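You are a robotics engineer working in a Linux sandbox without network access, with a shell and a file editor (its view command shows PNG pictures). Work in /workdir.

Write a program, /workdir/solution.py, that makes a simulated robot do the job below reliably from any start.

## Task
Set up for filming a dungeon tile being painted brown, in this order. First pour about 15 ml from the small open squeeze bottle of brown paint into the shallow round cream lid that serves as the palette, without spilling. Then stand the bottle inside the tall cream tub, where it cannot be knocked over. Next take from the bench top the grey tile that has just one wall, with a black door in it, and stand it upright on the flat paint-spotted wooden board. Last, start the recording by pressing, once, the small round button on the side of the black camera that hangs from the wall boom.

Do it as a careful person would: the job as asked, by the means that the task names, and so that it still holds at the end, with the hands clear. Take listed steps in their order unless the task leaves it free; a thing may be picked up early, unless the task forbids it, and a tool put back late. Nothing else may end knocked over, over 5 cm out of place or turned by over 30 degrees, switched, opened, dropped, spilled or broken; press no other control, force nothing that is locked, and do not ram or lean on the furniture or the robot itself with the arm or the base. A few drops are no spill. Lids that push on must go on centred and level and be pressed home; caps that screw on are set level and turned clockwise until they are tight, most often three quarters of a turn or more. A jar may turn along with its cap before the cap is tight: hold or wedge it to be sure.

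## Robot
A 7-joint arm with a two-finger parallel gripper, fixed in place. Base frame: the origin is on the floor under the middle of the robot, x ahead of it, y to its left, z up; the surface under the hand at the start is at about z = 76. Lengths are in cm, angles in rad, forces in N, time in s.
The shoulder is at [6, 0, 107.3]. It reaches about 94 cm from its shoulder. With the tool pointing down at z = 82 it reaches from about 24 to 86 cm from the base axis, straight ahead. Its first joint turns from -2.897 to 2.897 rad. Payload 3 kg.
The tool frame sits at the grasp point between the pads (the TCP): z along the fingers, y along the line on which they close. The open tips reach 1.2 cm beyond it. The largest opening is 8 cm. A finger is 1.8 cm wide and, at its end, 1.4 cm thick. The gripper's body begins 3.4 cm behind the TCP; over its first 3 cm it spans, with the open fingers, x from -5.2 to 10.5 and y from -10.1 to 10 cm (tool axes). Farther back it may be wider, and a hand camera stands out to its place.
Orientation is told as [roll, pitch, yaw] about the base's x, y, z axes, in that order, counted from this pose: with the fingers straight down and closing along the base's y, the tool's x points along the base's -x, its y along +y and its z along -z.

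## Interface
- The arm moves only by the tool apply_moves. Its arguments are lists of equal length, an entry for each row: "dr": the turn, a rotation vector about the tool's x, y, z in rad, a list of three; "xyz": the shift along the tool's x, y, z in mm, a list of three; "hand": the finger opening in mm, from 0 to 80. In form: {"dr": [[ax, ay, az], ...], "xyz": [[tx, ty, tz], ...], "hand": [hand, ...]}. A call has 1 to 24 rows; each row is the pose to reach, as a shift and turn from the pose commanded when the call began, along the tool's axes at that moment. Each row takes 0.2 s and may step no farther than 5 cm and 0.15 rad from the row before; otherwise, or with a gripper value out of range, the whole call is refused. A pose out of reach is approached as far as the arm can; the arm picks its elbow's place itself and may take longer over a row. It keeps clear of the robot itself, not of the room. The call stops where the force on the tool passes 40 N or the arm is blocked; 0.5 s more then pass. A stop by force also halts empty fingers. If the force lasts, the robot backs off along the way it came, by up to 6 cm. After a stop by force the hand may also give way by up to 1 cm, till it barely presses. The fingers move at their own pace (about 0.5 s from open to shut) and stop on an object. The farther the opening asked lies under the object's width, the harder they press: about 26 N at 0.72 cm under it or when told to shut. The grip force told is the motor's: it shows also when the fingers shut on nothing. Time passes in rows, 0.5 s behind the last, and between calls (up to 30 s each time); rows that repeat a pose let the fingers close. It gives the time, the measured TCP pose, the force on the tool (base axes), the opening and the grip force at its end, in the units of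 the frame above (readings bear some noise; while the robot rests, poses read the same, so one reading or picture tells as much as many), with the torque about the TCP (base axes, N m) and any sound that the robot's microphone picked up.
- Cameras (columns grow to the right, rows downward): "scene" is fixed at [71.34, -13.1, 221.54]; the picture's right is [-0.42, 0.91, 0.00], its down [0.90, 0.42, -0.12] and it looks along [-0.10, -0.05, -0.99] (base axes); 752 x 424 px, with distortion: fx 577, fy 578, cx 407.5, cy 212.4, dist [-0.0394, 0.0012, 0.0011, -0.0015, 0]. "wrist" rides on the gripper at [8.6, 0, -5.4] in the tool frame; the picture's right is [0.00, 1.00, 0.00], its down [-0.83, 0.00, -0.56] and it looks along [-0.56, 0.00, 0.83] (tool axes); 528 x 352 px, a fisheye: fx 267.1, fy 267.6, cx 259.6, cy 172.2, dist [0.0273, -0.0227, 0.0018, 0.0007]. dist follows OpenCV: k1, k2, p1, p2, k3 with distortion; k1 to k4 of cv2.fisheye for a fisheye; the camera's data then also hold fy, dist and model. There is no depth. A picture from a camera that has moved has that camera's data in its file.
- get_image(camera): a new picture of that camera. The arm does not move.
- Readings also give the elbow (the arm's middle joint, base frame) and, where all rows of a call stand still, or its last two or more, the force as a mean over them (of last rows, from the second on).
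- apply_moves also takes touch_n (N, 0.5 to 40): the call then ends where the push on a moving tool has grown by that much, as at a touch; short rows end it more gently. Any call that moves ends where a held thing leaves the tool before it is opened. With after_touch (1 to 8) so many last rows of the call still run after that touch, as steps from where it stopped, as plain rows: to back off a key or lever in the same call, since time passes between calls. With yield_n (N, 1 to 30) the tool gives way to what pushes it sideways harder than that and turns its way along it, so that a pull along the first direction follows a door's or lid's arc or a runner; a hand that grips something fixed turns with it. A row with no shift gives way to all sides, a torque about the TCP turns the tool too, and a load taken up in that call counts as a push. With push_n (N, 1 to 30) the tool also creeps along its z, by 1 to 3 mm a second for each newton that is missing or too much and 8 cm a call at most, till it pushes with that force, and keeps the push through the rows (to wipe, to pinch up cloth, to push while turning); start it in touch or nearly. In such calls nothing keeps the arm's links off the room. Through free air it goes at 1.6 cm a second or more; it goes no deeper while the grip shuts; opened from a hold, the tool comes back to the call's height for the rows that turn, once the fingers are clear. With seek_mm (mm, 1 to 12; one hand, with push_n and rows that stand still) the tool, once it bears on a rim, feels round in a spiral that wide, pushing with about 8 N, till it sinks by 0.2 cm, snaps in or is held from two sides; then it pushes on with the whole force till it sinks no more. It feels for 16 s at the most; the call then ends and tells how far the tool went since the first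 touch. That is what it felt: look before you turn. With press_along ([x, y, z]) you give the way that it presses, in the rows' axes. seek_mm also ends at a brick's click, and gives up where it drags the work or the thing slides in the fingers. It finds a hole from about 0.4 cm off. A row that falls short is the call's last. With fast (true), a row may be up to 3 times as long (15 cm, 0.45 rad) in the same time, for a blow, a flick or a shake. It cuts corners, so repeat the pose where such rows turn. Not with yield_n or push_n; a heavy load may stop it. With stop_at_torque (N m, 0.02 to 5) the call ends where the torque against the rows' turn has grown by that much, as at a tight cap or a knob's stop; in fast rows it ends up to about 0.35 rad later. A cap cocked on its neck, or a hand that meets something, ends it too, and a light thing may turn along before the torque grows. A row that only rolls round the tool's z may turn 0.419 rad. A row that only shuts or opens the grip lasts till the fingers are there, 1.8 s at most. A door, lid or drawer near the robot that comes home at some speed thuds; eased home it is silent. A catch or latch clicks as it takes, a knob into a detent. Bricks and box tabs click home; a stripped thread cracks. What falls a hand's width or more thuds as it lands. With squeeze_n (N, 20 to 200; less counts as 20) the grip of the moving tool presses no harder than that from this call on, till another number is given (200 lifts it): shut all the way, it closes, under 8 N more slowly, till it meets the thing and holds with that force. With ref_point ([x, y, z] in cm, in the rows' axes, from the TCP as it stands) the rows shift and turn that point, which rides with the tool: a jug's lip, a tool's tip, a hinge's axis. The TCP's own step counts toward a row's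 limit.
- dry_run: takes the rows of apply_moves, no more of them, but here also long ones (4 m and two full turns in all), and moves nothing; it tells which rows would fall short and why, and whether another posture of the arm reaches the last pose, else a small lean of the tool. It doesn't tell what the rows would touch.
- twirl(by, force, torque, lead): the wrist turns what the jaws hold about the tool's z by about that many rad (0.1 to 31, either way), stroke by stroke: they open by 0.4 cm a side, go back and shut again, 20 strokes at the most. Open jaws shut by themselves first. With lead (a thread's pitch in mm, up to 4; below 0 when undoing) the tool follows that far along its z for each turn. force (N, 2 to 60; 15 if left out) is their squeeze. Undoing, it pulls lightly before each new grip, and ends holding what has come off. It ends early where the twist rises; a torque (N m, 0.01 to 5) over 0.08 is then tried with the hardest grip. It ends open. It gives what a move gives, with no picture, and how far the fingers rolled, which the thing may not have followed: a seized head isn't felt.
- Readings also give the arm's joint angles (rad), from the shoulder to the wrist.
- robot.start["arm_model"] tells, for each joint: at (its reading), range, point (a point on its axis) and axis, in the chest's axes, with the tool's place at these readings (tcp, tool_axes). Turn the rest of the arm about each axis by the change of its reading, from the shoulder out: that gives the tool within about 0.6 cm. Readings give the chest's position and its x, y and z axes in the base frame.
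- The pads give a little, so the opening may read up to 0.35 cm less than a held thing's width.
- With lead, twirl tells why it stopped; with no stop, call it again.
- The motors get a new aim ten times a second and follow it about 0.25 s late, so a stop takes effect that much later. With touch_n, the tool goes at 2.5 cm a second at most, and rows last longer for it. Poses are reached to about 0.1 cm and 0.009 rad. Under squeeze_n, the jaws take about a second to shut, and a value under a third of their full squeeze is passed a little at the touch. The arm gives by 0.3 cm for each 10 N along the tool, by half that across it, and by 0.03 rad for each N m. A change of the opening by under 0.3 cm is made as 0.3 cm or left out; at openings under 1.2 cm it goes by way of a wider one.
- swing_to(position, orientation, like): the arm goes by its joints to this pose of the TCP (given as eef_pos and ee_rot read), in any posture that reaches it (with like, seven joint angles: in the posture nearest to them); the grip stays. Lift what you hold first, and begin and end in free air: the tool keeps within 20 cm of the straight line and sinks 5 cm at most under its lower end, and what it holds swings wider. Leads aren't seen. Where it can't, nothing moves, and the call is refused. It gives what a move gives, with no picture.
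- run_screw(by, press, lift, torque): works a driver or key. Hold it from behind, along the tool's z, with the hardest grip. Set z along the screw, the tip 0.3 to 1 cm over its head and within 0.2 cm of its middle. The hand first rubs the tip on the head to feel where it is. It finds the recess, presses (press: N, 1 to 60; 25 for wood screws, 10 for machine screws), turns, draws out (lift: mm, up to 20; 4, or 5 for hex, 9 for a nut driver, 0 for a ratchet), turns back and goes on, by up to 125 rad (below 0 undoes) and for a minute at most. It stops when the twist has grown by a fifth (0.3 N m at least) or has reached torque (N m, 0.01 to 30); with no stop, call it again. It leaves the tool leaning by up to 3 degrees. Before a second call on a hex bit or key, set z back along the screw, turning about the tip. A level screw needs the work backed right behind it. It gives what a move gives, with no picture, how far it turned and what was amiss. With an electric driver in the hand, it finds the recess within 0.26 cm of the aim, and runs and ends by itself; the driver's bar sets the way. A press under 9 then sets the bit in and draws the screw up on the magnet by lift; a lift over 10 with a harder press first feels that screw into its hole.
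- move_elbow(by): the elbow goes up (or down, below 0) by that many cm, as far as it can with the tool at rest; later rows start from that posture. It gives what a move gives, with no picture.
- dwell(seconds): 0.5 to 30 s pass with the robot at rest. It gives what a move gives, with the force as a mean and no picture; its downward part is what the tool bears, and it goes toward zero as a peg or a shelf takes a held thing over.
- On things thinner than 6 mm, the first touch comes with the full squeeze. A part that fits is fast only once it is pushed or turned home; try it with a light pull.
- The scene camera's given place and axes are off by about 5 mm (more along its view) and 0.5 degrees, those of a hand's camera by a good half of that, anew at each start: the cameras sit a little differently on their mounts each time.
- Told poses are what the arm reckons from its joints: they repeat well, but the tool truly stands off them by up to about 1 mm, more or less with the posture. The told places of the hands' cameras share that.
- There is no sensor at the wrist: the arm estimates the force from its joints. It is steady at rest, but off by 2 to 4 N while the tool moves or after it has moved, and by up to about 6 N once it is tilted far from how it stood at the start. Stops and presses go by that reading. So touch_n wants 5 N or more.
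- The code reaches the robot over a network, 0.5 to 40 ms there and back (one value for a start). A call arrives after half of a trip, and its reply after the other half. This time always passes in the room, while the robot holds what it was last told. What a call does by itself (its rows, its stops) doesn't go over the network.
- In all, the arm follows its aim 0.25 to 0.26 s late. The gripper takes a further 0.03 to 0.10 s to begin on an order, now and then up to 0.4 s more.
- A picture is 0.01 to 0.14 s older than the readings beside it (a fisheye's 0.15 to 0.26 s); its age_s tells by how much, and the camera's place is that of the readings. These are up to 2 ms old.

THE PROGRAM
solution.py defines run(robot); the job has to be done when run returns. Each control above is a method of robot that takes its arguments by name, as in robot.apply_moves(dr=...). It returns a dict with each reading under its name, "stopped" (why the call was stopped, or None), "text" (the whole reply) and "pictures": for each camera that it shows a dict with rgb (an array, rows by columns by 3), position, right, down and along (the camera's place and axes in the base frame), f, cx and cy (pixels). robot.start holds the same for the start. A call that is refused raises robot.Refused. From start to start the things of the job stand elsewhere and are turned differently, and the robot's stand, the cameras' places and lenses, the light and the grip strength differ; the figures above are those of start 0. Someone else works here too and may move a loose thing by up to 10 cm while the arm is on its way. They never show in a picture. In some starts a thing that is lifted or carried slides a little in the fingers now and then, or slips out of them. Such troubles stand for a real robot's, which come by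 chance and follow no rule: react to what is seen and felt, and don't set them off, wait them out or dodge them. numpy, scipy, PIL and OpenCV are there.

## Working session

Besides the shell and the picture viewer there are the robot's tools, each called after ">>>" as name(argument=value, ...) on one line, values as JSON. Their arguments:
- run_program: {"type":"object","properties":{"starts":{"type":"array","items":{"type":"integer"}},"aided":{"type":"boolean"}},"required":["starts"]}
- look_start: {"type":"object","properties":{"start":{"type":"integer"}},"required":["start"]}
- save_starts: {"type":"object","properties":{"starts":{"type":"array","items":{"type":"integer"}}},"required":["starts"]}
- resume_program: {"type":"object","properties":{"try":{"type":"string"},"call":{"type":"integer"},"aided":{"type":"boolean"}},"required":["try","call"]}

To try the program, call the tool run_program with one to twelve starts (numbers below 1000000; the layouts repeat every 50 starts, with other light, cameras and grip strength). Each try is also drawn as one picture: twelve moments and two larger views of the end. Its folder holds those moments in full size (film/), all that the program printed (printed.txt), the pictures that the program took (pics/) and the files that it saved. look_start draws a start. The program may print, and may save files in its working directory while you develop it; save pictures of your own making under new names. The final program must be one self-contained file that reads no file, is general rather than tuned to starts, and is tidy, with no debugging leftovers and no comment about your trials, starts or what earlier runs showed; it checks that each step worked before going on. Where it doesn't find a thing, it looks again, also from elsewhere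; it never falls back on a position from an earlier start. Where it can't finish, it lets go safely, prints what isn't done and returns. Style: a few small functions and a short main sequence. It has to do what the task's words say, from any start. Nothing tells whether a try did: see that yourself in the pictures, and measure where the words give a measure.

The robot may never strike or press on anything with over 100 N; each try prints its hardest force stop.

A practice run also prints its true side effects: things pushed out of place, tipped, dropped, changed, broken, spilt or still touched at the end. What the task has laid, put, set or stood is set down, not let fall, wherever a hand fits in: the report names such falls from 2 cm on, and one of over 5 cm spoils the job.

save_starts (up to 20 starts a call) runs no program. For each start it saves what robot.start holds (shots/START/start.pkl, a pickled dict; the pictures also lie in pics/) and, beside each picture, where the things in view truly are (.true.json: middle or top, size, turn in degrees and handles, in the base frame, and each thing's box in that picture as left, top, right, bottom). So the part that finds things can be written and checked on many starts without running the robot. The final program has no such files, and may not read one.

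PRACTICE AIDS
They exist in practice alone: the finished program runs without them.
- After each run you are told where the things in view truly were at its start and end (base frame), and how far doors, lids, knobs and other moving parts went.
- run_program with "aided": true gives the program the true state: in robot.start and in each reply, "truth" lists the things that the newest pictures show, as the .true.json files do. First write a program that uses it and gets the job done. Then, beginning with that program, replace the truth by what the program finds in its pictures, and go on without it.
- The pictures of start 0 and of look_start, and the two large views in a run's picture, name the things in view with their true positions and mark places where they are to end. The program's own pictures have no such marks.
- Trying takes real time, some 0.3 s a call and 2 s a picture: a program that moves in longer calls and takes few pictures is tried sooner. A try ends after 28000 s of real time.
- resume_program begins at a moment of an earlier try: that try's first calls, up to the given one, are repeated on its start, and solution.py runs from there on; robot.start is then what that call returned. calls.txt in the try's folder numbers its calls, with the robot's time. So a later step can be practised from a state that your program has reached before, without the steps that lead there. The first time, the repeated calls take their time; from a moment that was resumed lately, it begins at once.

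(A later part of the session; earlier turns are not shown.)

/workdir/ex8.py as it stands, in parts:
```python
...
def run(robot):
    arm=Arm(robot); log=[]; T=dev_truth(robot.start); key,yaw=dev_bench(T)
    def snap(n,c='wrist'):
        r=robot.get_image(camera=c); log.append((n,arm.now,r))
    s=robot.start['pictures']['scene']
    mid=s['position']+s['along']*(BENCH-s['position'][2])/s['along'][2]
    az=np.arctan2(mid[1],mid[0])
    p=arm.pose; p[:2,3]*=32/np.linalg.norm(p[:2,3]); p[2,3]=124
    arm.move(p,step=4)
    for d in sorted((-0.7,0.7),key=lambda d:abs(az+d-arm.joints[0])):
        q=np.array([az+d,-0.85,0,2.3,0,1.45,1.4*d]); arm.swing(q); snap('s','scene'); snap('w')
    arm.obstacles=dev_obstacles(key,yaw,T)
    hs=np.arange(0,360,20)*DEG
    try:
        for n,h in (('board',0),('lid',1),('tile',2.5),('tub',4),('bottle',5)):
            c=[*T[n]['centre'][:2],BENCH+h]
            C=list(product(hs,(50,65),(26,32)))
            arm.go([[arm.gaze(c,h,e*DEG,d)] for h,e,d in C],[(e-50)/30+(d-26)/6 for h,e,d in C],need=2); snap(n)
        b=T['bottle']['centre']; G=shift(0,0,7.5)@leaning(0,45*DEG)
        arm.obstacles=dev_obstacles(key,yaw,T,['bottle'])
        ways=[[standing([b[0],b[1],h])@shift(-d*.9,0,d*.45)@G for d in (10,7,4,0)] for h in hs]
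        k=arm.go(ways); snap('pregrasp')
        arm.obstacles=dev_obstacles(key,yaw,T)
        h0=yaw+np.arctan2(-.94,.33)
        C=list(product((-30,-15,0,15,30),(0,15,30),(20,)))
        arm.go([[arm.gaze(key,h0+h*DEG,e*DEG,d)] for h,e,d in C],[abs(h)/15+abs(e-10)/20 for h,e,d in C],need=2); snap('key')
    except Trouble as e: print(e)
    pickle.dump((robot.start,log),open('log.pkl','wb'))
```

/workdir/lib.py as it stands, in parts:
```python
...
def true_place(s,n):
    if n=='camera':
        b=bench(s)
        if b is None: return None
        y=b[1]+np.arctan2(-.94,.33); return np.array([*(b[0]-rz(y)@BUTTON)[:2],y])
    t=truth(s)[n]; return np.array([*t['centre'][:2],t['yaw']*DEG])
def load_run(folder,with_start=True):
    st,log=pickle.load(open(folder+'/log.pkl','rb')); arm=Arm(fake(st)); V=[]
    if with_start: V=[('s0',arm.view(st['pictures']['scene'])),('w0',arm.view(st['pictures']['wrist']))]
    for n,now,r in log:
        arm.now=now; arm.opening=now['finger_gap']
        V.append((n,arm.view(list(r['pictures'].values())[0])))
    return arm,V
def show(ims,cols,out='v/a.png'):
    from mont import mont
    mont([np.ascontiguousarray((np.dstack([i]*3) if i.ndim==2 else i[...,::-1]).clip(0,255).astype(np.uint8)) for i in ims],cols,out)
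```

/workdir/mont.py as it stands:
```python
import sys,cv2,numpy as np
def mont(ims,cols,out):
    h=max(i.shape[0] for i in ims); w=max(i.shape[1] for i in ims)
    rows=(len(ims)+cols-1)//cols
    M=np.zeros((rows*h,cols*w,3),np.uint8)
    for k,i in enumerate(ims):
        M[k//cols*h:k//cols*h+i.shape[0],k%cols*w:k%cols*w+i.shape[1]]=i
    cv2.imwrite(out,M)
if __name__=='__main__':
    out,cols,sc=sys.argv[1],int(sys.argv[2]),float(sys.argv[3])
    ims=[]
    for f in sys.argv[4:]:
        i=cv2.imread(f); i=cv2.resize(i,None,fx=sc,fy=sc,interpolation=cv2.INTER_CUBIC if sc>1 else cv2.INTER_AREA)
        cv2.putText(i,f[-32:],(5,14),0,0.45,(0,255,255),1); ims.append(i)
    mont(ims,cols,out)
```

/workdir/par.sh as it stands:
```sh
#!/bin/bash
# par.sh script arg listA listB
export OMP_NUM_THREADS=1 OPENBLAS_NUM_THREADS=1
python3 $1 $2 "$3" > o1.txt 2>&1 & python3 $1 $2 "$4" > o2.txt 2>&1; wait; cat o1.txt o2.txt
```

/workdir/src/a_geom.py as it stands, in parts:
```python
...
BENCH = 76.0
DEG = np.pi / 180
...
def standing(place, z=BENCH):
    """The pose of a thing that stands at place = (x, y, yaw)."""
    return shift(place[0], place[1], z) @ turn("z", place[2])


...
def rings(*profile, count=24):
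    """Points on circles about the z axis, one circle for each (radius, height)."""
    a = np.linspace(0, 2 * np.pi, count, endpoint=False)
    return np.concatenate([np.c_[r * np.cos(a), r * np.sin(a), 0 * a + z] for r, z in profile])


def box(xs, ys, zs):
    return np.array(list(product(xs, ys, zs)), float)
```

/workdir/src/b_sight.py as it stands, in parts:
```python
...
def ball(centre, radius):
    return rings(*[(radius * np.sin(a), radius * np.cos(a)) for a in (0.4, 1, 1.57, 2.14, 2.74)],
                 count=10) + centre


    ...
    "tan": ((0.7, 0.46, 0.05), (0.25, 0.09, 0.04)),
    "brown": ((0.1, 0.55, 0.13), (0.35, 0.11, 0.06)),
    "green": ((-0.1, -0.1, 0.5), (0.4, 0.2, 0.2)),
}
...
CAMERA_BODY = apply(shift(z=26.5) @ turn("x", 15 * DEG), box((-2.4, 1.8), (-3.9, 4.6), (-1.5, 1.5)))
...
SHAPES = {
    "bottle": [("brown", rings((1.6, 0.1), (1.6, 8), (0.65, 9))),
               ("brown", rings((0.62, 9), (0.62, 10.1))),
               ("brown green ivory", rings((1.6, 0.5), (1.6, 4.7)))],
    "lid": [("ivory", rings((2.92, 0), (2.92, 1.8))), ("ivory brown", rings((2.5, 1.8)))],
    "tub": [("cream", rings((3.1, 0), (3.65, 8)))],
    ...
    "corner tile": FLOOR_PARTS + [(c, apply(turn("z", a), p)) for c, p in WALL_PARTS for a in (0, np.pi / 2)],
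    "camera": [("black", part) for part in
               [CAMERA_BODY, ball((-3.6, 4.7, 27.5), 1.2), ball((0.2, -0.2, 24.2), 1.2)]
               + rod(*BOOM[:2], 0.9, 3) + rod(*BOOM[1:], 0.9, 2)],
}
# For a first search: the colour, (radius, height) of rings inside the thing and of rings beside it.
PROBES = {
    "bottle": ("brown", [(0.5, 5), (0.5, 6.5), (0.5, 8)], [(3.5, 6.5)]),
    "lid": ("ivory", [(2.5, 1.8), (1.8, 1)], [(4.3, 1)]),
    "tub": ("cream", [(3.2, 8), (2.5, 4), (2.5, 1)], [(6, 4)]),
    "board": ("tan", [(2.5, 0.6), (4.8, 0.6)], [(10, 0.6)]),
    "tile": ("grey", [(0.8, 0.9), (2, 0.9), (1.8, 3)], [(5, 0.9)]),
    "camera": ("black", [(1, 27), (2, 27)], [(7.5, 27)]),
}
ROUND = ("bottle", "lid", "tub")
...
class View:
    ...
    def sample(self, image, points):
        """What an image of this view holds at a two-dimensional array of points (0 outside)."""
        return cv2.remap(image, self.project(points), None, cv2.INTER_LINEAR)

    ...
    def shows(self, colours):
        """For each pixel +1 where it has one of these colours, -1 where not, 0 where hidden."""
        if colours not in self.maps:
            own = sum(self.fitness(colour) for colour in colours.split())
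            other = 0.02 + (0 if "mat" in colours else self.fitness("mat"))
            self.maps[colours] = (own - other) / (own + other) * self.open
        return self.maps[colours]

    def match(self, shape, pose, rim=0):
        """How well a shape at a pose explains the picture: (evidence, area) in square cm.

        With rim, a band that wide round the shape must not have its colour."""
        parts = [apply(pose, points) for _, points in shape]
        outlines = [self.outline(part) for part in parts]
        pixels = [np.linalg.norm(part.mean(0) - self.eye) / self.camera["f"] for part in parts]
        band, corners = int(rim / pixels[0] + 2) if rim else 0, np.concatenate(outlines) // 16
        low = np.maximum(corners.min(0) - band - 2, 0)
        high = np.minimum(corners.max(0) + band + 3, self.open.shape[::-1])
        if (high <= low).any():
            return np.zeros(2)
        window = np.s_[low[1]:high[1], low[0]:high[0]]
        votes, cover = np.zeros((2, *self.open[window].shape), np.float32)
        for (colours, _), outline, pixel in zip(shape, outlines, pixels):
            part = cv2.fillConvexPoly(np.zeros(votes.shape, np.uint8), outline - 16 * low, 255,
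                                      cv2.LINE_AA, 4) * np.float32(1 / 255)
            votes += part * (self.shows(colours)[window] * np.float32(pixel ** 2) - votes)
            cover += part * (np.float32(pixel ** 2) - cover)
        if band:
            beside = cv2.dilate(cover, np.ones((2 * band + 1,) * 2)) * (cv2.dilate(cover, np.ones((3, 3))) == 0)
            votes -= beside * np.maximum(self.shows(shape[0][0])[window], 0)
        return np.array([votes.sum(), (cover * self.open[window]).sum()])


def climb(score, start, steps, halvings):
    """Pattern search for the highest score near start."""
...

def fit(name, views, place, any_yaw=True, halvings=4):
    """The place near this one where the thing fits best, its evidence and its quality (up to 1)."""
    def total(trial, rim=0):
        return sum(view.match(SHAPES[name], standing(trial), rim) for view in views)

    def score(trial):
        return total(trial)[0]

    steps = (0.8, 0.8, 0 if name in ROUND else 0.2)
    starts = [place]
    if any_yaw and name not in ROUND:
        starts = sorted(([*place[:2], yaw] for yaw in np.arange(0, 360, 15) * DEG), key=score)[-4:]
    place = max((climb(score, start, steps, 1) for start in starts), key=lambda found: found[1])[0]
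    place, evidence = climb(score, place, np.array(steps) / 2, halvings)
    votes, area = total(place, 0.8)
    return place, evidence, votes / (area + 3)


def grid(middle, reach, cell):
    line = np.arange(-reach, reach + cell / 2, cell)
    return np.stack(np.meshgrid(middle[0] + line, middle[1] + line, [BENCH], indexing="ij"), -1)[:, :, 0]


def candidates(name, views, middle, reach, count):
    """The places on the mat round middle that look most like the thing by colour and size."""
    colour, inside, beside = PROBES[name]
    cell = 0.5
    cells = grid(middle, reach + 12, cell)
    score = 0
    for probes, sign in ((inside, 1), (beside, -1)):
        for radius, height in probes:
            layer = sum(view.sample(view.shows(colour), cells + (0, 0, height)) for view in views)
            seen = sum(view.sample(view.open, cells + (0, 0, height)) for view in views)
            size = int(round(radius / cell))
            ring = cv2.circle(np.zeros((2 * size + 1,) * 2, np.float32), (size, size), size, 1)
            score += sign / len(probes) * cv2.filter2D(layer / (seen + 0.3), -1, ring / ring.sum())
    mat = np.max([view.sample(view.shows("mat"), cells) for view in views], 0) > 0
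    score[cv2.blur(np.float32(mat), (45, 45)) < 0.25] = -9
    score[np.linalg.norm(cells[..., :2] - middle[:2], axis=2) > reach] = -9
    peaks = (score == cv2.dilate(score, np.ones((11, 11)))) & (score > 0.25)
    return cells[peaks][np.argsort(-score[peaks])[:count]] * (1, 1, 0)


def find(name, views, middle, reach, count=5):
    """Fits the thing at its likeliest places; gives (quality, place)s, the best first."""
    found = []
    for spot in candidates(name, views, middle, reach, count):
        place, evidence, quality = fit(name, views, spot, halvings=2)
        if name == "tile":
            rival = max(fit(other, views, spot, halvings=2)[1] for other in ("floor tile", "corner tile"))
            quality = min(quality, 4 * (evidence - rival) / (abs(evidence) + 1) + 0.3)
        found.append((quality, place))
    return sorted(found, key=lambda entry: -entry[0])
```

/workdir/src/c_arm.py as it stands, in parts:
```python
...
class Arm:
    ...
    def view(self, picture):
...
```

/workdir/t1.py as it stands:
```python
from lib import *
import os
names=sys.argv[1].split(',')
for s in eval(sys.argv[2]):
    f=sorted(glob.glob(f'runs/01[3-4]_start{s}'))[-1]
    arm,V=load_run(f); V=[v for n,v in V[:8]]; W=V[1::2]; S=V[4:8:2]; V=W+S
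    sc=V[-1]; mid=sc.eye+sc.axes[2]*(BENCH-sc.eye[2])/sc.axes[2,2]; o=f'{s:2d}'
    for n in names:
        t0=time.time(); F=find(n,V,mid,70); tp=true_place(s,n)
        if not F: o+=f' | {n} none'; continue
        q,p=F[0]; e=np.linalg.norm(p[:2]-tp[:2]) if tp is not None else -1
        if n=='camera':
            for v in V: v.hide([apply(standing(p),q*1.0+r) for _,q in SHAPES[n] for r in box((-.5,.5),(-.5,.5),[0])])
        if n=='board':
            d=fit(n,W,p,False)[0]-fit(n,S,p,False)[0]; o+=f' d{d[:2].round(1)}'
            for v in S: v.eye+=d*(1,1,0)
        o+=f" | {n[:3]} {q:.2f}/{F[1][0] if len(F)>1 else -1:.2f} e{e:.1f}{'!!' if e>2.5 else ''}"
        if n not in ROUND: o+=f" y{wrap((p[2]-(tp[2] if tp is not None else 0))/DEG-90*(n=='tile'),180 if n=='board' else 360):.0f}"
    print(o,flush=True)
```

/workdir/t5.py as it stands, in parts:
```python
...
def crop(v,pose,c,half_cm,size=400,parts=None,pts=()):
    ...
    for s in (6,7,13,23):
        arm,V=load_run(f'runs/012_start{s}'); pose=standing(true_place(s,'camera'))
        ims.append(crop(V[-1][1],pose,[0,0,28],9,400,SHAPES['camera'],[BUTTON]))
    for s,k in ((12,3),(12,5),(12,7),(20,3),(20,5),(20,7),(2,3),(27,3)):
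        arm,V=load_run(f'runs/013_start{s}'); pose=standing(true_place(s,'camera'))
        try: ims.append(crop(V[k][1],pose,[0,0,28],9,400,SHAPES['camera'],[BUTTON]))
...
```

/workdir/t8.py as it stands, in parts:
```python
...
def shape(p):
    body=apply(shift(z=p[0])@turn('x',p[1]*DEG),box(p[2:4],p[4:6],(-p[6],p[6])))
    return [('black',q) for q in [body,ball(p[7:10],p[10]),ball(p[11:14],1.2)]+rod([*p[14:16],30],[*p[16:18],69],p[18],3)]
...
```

View /workdir/v/a.png

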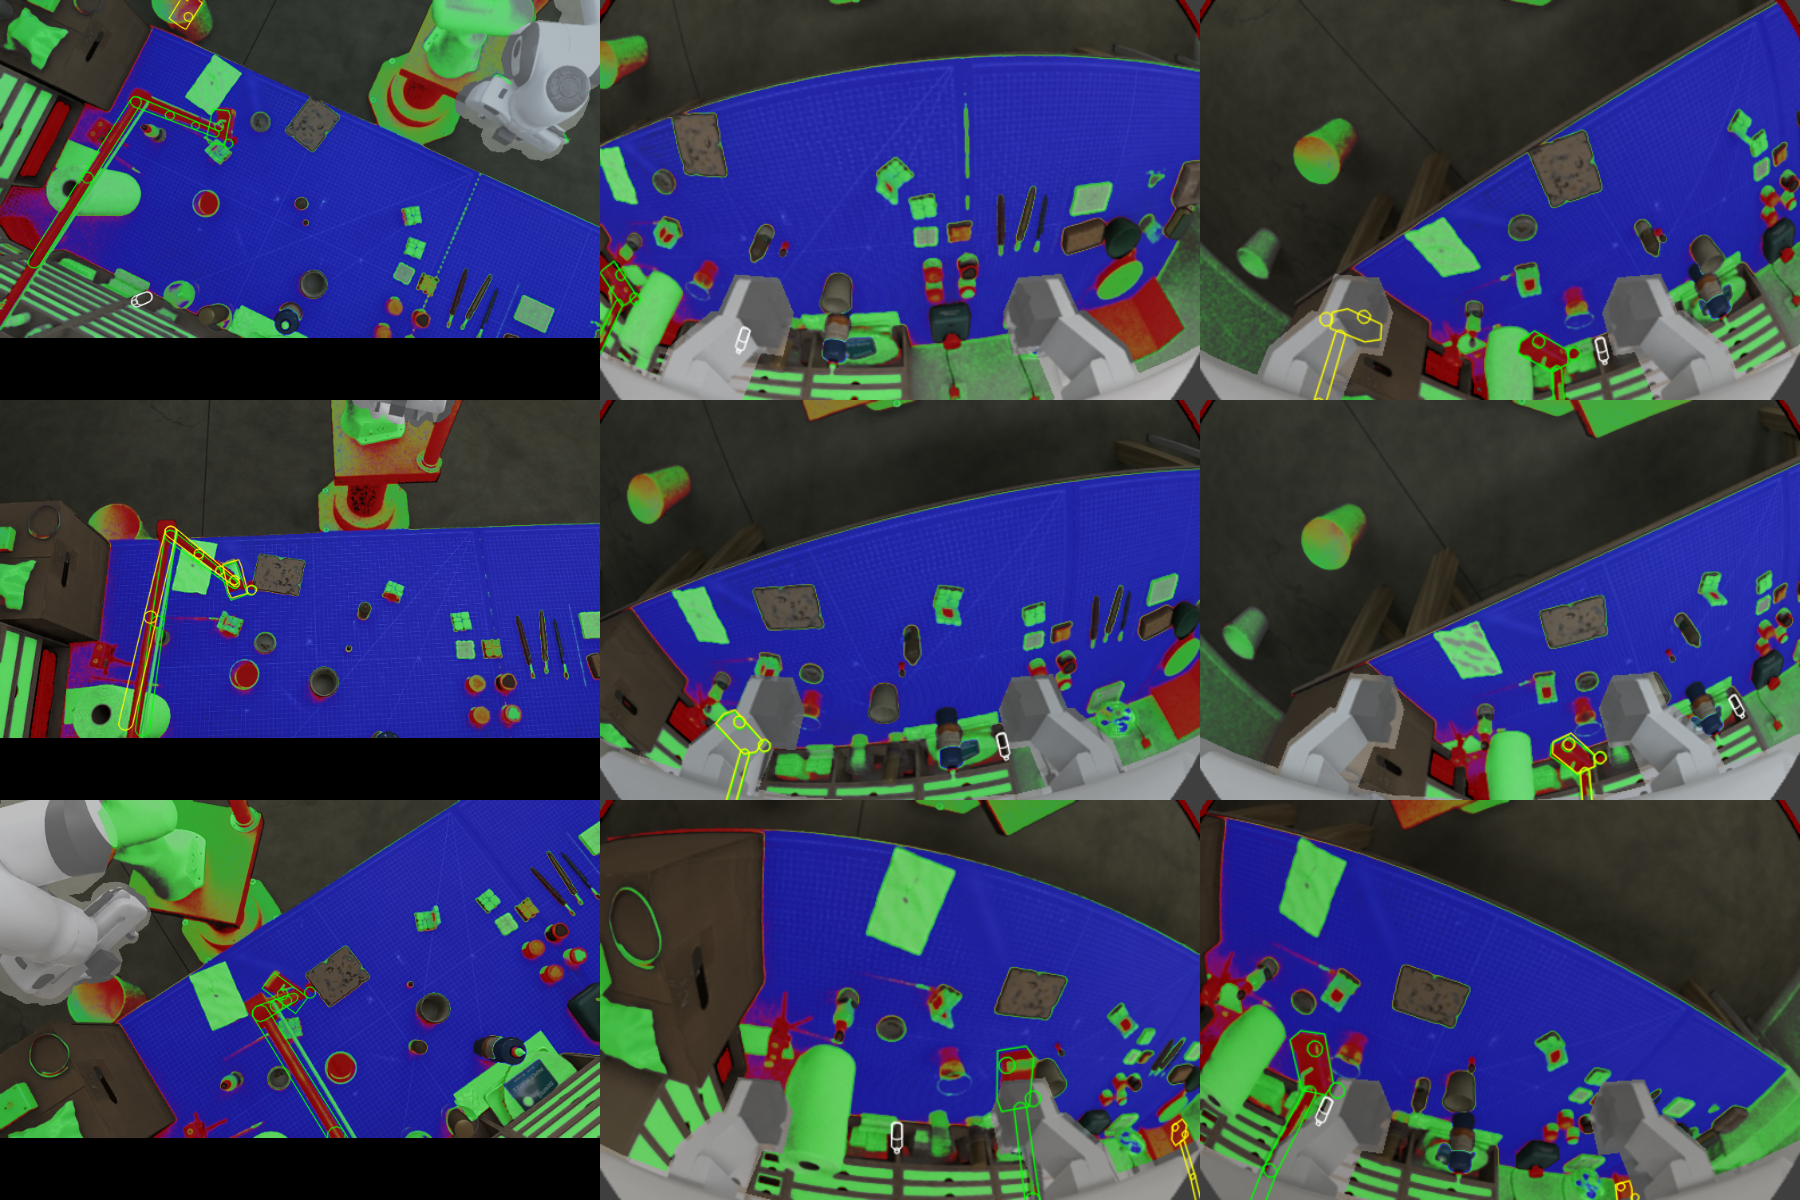

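```bash
cd /workdir && export OMP_NUM_THREADS=1 OPENBLAS_NUM_THREADS=1 && python3 - <<'E'
from lib import *
g=box(np.arange(-1.5,1.51,.05),np.arange(-1.5,1.51,.05),np.arange(0.15,10.1,.05))
g=g[np.hypot(g[:,0],g[:,1])<np.interp(g[:,2],[8,9],[1.5,0.55])]
print(len(g)*.05**3)
for t in range(40,112,4):
    h=(g-[0.55,0,10.1])@[-np.sin(t*DEG),0,np.cos(t*DEG)]
    print(t,round((h<0).sum()*.05**3,1),end='; ')
E
cat m5.py | head -20; cat ex6.py | head -50
```

```text
59.881625000000014
40 59.5; 44 59.4; 48 59.2; 52 58.8; 56 58.2; 60 57.3; 64 56.0; 68 54.3; 72 51.7; 76 47.5; 80 40.3; 84 30.6; 88 20.6; 92 11.2; 96 4.1; 100 1.5; 104 0.6; 108 0.2; import sys,pickle,cv2,numpy as np
from mont import mont
log=pickle.load(open(sys.argv[1]+'/log.pkl','rb'))
y0,y1,x0,x1,sc=eval(sys.argv[3]); ims=[]
for n,r,p in log:
    if n in sys.argv[4:]:
        i=p['pictures']['wrist']['rgb'][...,::-1].copy()
        i=cv2.resize(i[y0:y1,x0:x1],None,fx=sc,fy=sc,interpolation=cv2.INTER_CUBIC); cv2.putText(i,n,(5,14),0,0.5,(0,255,255),1); ims.append(i)
mont(ims,int(sys.argv[2]),'v/a.png')
import pickle,time
def pour_pose(lid,psi,phi,th,G):
    h=max(4.2,10.1*np.cos(th)+1.05*np.sin(th)+1.8)
    return shift(lid[0],lid[1],BENCH+h)@turn('z',psi)@shift(-0.0)@turn('y',th)@shift(-0.55,0,-10.1)@turn('z',phi)@G
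def run(robot):
    arm=Arm(robot); T=dev_truth(robot.start); key,yaw=dev_bench(T); log=[]
    def snap(n):
        r=robot.get_image(camera='wrist'); log.append((n,arm.now,r)); 
    arm.obstacles=dev_obstacles(key,yaw,T,['bottle'])
    b=T['bottle']['centre']; a=45*DEG; G=shift(0,0,6.9)@leaning(0,a)
    hs=np.arange(0,360,15)*DEG
    ways=[[standing([b[0],b[1],h])@G@shift(0,0,-d) for d in (9,6,3,0)] for h in hs]
    k=arm.go(ways); W=ways[k]; snap('pre')
    arm.move(ways[k][-1]); snap('at')
    arm.opening=0; arm.move(arm.pose,rest=6,squeeze_n=20); snap('grip')
    arm.move(shift(0,0,8)@arm.pose); snap('up')
    Gi=np.linalg.inv(G); arm.load=np.c_[apply(Gi,[[0,0,z] for z in (1.4,3.2,5,7)]),[1.9]*4]; arm.keep_up=Gi[:3,2]
    l=np.array(T['lid']['centre'])+OFF
    C=list(product(hs,[-15*DEG,0,15*DEG]))
    look=lambda p:shift(l[0],l[1],BENCH+5)@turn('z',p)@shift(4)@turn('y',45*DEG)@G
    ways=[[look(p)]+[pour_pose(l,p,f,th*DEG,G) for th in (45,60,75,90)] for p,f in C]
    k=arm.go(ways,[abs(f)*3 for p,f in C])
    snap('L0')
    P=lambda th:pour_pose(l,*C[k],th*DEG,G)
    arm.move(P(45),P(60),P(75),P(TH))
    for i in range(20):
        snap('t%d'%i); arm.now=robot.dwell(seconds=1)
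    arm.move(P(75),P(60),P(45),look(C[k][0])); snap('L1')
    arm.go([[shift(0,0,8)@W[-1]]]); arm.move(W[-1]); snap('down')
    arm.opening=8; arm.move(W[-1],rest=4); snap('open'); arm.move(W[0]); snap('away'); arm.load=np.zeros((0,4)); arm.keep_up=None
    arm.obstacles=dev_obstacles(key,yaw,T)
    for el,d in ((88,14),(60,14),(45,14),(30,16)):
        cam=lambda h:shift(l[0],l[1],77.3)@turn('z',h)@turn('y',(el-56)*DEG)@shift(-0.56*d,0,0.83*d)@DOWN@shift(-8.6,0,5.4)
        arm.go([[cam(h)] for h in hs]); snap('v%d'%el)
    pickle.dump(log,open('log.pkl','wb'))
```

```bash
cd /workdir && python3 - <<'E'
s=open('src/b_sight.py').read()
s=s.replace('''               ("brown green ivory", rings((1.6, 0.5), (1.6, 4.7)))],''','''               ("brown green ivory", rings((1.6, 0.1), (1.6, 4.9))),
               ("green ivory grey", rings((1.3, 1.5), (1.3, 3.2)))],''')
s=s.replace('''    "camera": [("black", part) for part in
               [CAMERA_BODY, ball(''','''    "camera": [("black grey", CAMERA_BODY)] + [("black", part) for part in
               [ball(''')
old=s[s.index('def fit('):s.index('def grid')]
new='''def fit(name, views, place, any_yaw=True, halvings=4, height=BENCH):
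    """The place near this one where the thing fits best, and the evidence for it."""
    def score(trial):
        return sum(view.match(SHAPES[name], standing(trial, height))[0] for view in views)

    steps = np.array([0.8, 0.8, 0 if name in ROUND else 0.2])
    starts = [place]
    if any_yaw and name not in ROUND:
        starts = sorted(([*place[:2], yaw] for yaw in np.arange(0, 360, 15) * DEG), key=score)[-4:]
    place = max((climb(score, start, steps, 1) for start in starts), key=lambda found: found[1])[0]
    return climb(score, place, steps / 2, halvings)


'''
s=s.replace(old,new)
old=s[s.index('def candidates'):]
new='''def candidates(name, views, middle, reach, count):
    """The places on the mat round middle that look most like the thing by colour and size."""
    def around(layer, radius):
        size = int(round(radius / 0.5))
        ring = cv2.circle(np.zeros((2 * size + 1,) * 2, np.float32), (size, size), size, 1)
        return cv2.filter2D(np.float32(layer), -1, ring / ring.sum())

    colour, inside, beside = PROBES[name]
    cells = grid(middle, reach + 12, 0.5)
    score = 0
    for (radius, height), weight in [(probe, 1 / len(inside)) for probe in inside] + [(beside, -1)]:
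        layer = sum(view.sample(view.shows(colour), cells + (0, 0, height)) for view in views)
        seen = sum(view.sample(view.open, cells + (0, 0, height)) for view in views)
        score += weight * around(layer / (seen + 0.3), radius)
    mat = np.max([view.sample(view.shows("mat"), cells) for view in views], 0) > 0
    score[around(mat, beside[0]) < 0.35] = -9
    score[np.linalg.norm(cells[..., :2] - middle[:2], axis=2) > reach] = -9
    score[abs(np.linalg.norm(cells[..., :2], axis=2) - 68) > 36] = -9
    peaks = (score == cv2.dilate(score, np.ones((11, 11)))) & (score > 0.25)
    return cells[peaks][np.argsort(-score[peaks])[:count]] * (1, 1, 0)


def find(name, views, middle, reach, count=5):
    """Fits the thing at its likeliest places; gives (quality up to 1, place)s, the best first."""
    found = []
    for spot in candidates(name, views, middle, reach, count):
        place, evidence = fit(name, views, spot, halvings=2)
        votes, area = sum(view.match(SHAPES[name], standing(place), 0.8) for view in views)
        if name == "tile":
            rival = max(fit(other, views, spot, halvings=2)[1] for other in ("floor tile", "corner tile"))
            votes = min(votes, 4 * (evidence - rival) + 0.3 * area)
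        found.append((votes, area, place))
    most = max([area for _, area, _ in found], default=0)
    return sorted([(votes / (0.7 * area + 0.3 * most + 3), place) for votes, area, place in found],
                  key=lambda entry: -entry[0])
'''
s=s.replace(old,new)
s=s.replace('[(3.5, 6.5)]','(3.5, 6.5)').replace('[(4.3, 1)]','(4.3, 1)').replace('[(6, 4)]','(6, 4)').replace('[(10, 0.6)]','(10, 0.6)').replace('[(5, 0.9)]','(5, 0.9)').replace('[(7.5, 27)]','(7.5, 27)')
s=s.replace('of rings inside the thing and of rings beside it','of rings inside the thing and of a ring beside it')
open('src/b_sight.py','w').write(s)
E
sed -i 's/fit(n,W,p,False)\[0\]/fit(n,W,p,False)[0]/' t1.py; ./par.sh t1.py camera,board,bottle,lid,tub,tile "[0,1,2,3,4]" "[5,12,14,20,27]"
```

```text
 0 | cam 0.40/0.29 e0.8 y0 d[ 1.2 -1.2] | boa 0.72/-0.74 e0.6 y1 | bot 0.35/0.15 e0.8 | lid 0.77/0.15 e0.2 | tub 0.75/0.55 e0.0 | til 0.56/0.22 e0.3 y-1
 1 | cam 0.24/0.05 e0.7 y-4 d[0.  0.9] | boa 0.77/-0.70 e0.4 y1 | bot 0.20/0.13 e0.3 | lid 0.69/0.26 e0.4 | tub 0.70/0.45 e0.4 | til 0.60/0.24 e0.1 y-4
 2 | cam 0.47/0.16 e0.1 y-1 d[-0.6 -0.3] | boa 0.79/0.52 e0.3 y-0 | bot 0.20/0.06 e0.6 | lid 0.75/0.45 e0.4 | tub 0.66/0.52 e0.1 | til 0.43/0.25 e0.5 y4
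 3 | cam 0.45/0.18 e-1.0 y-33 d[-0.6 -0.7] | boa 0.78/0.09 e0.2 y0 | bot 0.40/0.22 e43.7!! | lid 0.75/0.44 e0.2 | tub 0.80/0.47 e0.1 | til 0.58/0.06 e0.2 y4
 4 | cam 0.34/0.26 e-1.0 y-15 d[ 0.4 -1.6] | boa 0.69/-0.49 e0.4 y0 | bot 0.24/0.24 e0.9 | lid 0.76/0.25 e0.6 | tub 0.77/0.50 e0.7 | til 0.57/0.18 e0.8 y1
 5 | cam 0.26/0.24 e0.3 y-1 d[-0.3 -1.4] | boa 0.76/0.41 e0.1 y2 | bot 0.38/0.22 e1.2 | lid 0.79/0.37 e0.5 | tub 0.68/0.52 e0.3 | til 0.54/0.26 e0.7 y-1
12 | cam 0.42/0.19 e0.3 y-4 d[0.3 1.7] | boa 0.71/0.40 e0.4 y-1 | bot 0.18/0.09 e0.2 | lid 0.62/-0.12 e0.7 | tub 0.74/0.45 e0.7 | til 0.58/0.17 e0.3 y-4
14 | cam 0.48/0.13 e-1.0 y23 d[-1. -1.] | boa 0.71/0.00 e0.6 y2 | bot 0.29/0.26 e0.5 | lid 0.65/0.39 e0.6 | tub 0.72/0.29 e0.6 | til 0.45/0.25 e0.4 y-1
20 | cam 0.42/-0.11 e0.6 y-1 d[ 1.4 -0.6] | boa 0.72/0.37 e0.3 y-1 | bot 0.30/0.20 e0.6 | lid 0.69/0.28 e0.2 | tub 0.67/0.52 e0.3 | til 0.44/0.28 e0.3 y3
27 | cam 0.43/-0.07 e0.3 y-1 d[0.3 0.1] | boa 0.81/0.45 e0.3 y2 | bot 0.33/0.20 e0.5 | lid 0.66/0.46 e0.2 | tub 0.69/0.48 e0.0 | til 0.52/0.24 e0.1 y-0
```

```bash
cd /workdir && export OMP_NUM_THREADS=1 OPENBLAS_NUM_THREADS=1 && cat > t11.py <<'E'
from t5 import *
Z=np.arange(0.3,10,0.8); R=[]; ims=[]
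for f,s in [(f'runs/013_start{s}',s) for s in (0,1,2,3,4,5,12,14,20,27)]+[(f'runs/012_start{s}',s) for s in (6,7,13,23,35)]:
    arm,V=load_run(f); p=true_place(s,'bottle')
    for n,v in V:
        if v.camera['model']!='fisheye': continue
        d=v.eye[:2]-p[:2]; d/=np.linalg.norm(d)
        P=np.array([[*(p[:2]+d*np.interp(z,[8,9],[1.6,.6])),76+z] for z in Z])[None]
        if v.sample(v.open,P).min()<1: continue
        R.append(v.sample(v.tint,P)[0])
        if n in('bottle','pregrasp'): ims.append(crop(v,standing(p),[0,0,5],7,260))
R=np.array(R); print(len(R))
for z,r in zip(Z,R.swapaxes(0,1)): print(round(z,1),np.percentile(r,[10,50,90],axis=0).T.round(2).tolist())
show(ims,5)
E
python3 t11.py | sed 's/\([0-9]\.[0-9][0-9]\)[0-9]*/\1/g'
```

```text
74
0.3 [[-0.12, 0.16, 0.47], [0.23, 0.3, 0.45], [0.04, 0.07, 0.11]]
1.1 [[0.2, 0.55, 0.75], [0.22, 0.28, 0.39], [0.04, 0.07, 0.1]]
1.9 [[0.12, 0.56, 0.83], [0.21, 0.26, 0.39], [0.04, 0.07, 0.14]]
2.7 [[-0.09, 0.44, 0.75], [0.14, 0.25, 0.42], [0.06, 0.14, 0.4]]
3.5 [[-0.21, 0.04, 0.38], [-0.01, 0.22, 0.47], [0.16, 0.35, 0.61]]
4.3 [[-0.27, -0.06, 0.08], [-0.01, 0.4, 0.59], [0.23, 0.35, 0.64]]
5.1 [[-0.09, 0.05, 0.13], [0.55, 0.63, 0.69], [0.15, 0.2, 0.25]]
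5.9 [[-0.08, 0.05, 0.14], [0.6, 0.66, 0.7], [0.14, 0.17, 0.19]]
6.7 [[-0.07, 0.06, 0.16], [0.58, 0.65, 0.69], [0.13, 0.17, 0.18]]
7.5 [[0.02, 0.12, 0.27], [0.49, 0.57, 0.62], [0.11, 0.14, 0.16]]
8.3 [[0.18, 0.31, 0.49], [0.37, 0.45, 0.5], [0.07, 0.1, 0.12]]
9.1 [[0.03, 0.12, 0.31], [0.32, 0.41, 0.5], [0.08, 0.11, 0.13]]
9.9 [[-0.06, 0.05, 0.23], [0.19, 0.36, 0.47], [0.05, 0.1, 0.15]]
```

View /workdir/v/a.png

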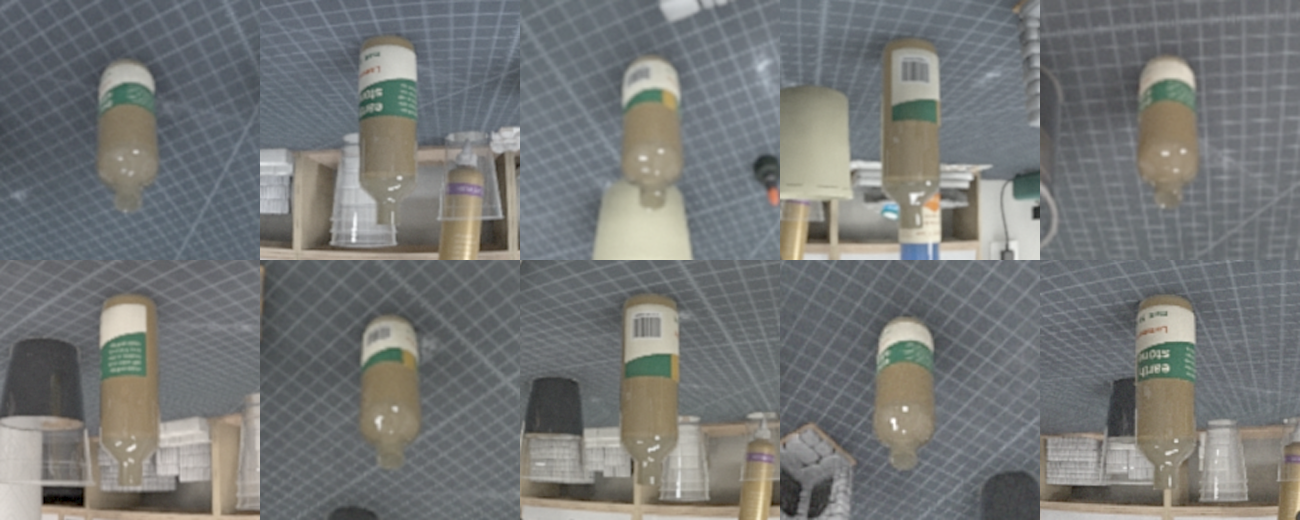

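```bash
cd /workdir && python3 - <<'E'
s=open('src/b_sight.py').read()
old=s[s.index('    "bottle": [("brown", rings'):s.index('    "lid": [("ivory"')]
new='''    "bottle": [("brown green ivory", rings((1.6, 0.1), (1.6, 4.7))),
               ("paint", rings((1.6, 4.8), (1.6, 7))),
               ("brown", rings((1.6, 7), (1.6, 8), (0.65, 9))),
               ("brown ivory", rings((0.62, 9), (0.62, 10.1)))],
'''
s=s.replace(old,new)
s=s.replace('''    "green": ((-0.1, -0.1, 0.5), (0.4, 0.2, 0.2)),''','''    "paint": ((0, 0.62, 0.16), (0.2, 0.1, 0.05)),
    "green": ((0, 0.15, 0.5), (0.35, 0.25, 0.17)),''')
s=s.replace('''"brown": ((0.1, 0.55, 0.13), (0.35, 0.11, 0.06))''','''"brown": ((0.1, 0.5, 0.12), (0.3, 0.11, 0.05))''')
s=s.replace('np.maximum(self.shows(shape[0][0])[window], 0)','np.maximum(self.shows(shape[0][0].split()[0])[window], 0)')
open('src/b_sight.py','w').write(s)
E
./par.sh t1.py camera,board,bottle "[0,1,2,3,4]" "[5,12,14,20,27]"
```

```text
 0 | cam 0.56/0.34 e0.8 y0 d[ 1.2 -1.2] | boa 0.72/-0.74 e0.6 y1 | bot 0.59/0.35 e0.1
 1 | cam 0.35/0.11 e0.7 y-4 d[0.  0.9] | boa 0.77/-0.70 e0.4 y1 | bot 0.51/0.14 e0.1
 2 | cam 0.59/0.22 e0.1 y-1 d[-0.6 -0.3] | boa 0.79/0.52 e0.3 y-0 | bot 0.45/0.27 e0.2
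 3 | cam 0.57/0.19 e-1.0 y-33 d[-0.6 -0.7] | boa 0.78/0.09 e0.2 y0 | bot 0.54/0.19 e0.2
 4 | cam 0.47/0.28 e-1.0 y-15 d[ 0.4 -1.6] | boa 0.69/-0.49 e0.4 y0 | bot 0.54/0.08 e0.4
 5 | cam 0.40/0.28 e0.3 y-1 d[-0.3 -1.4] | boa 0.76/0.41 e0.1 y2 | bot 0.55/0.39 e0.2
12 | cam 0.56/0.24 e0.3 y-4 d[0.3 1.7] | boa 0.71/0.40 e0.4 y-1 | bot 0.52/0.30 e0.3
14 | cam 0.65/0.23 e-1.0 y23 d[-1. -1.] | boa 0.71/0.00 e0.6 y2 | bot 0.55/0.16 e0.6
20 | cam 0.53/0.12 e0.6 y-1 d[ 1.4 -0.6] | boa 0.72/0.37 e0.3 y-1 | bot 0.48/0.32 e0.2
27 | cam 0.54/0.03 e0.3 y-1 d[0.3 0.1] | boa 0.81/0.45 e0.3 y2 | bot 0.49/0.41 e0.2
```

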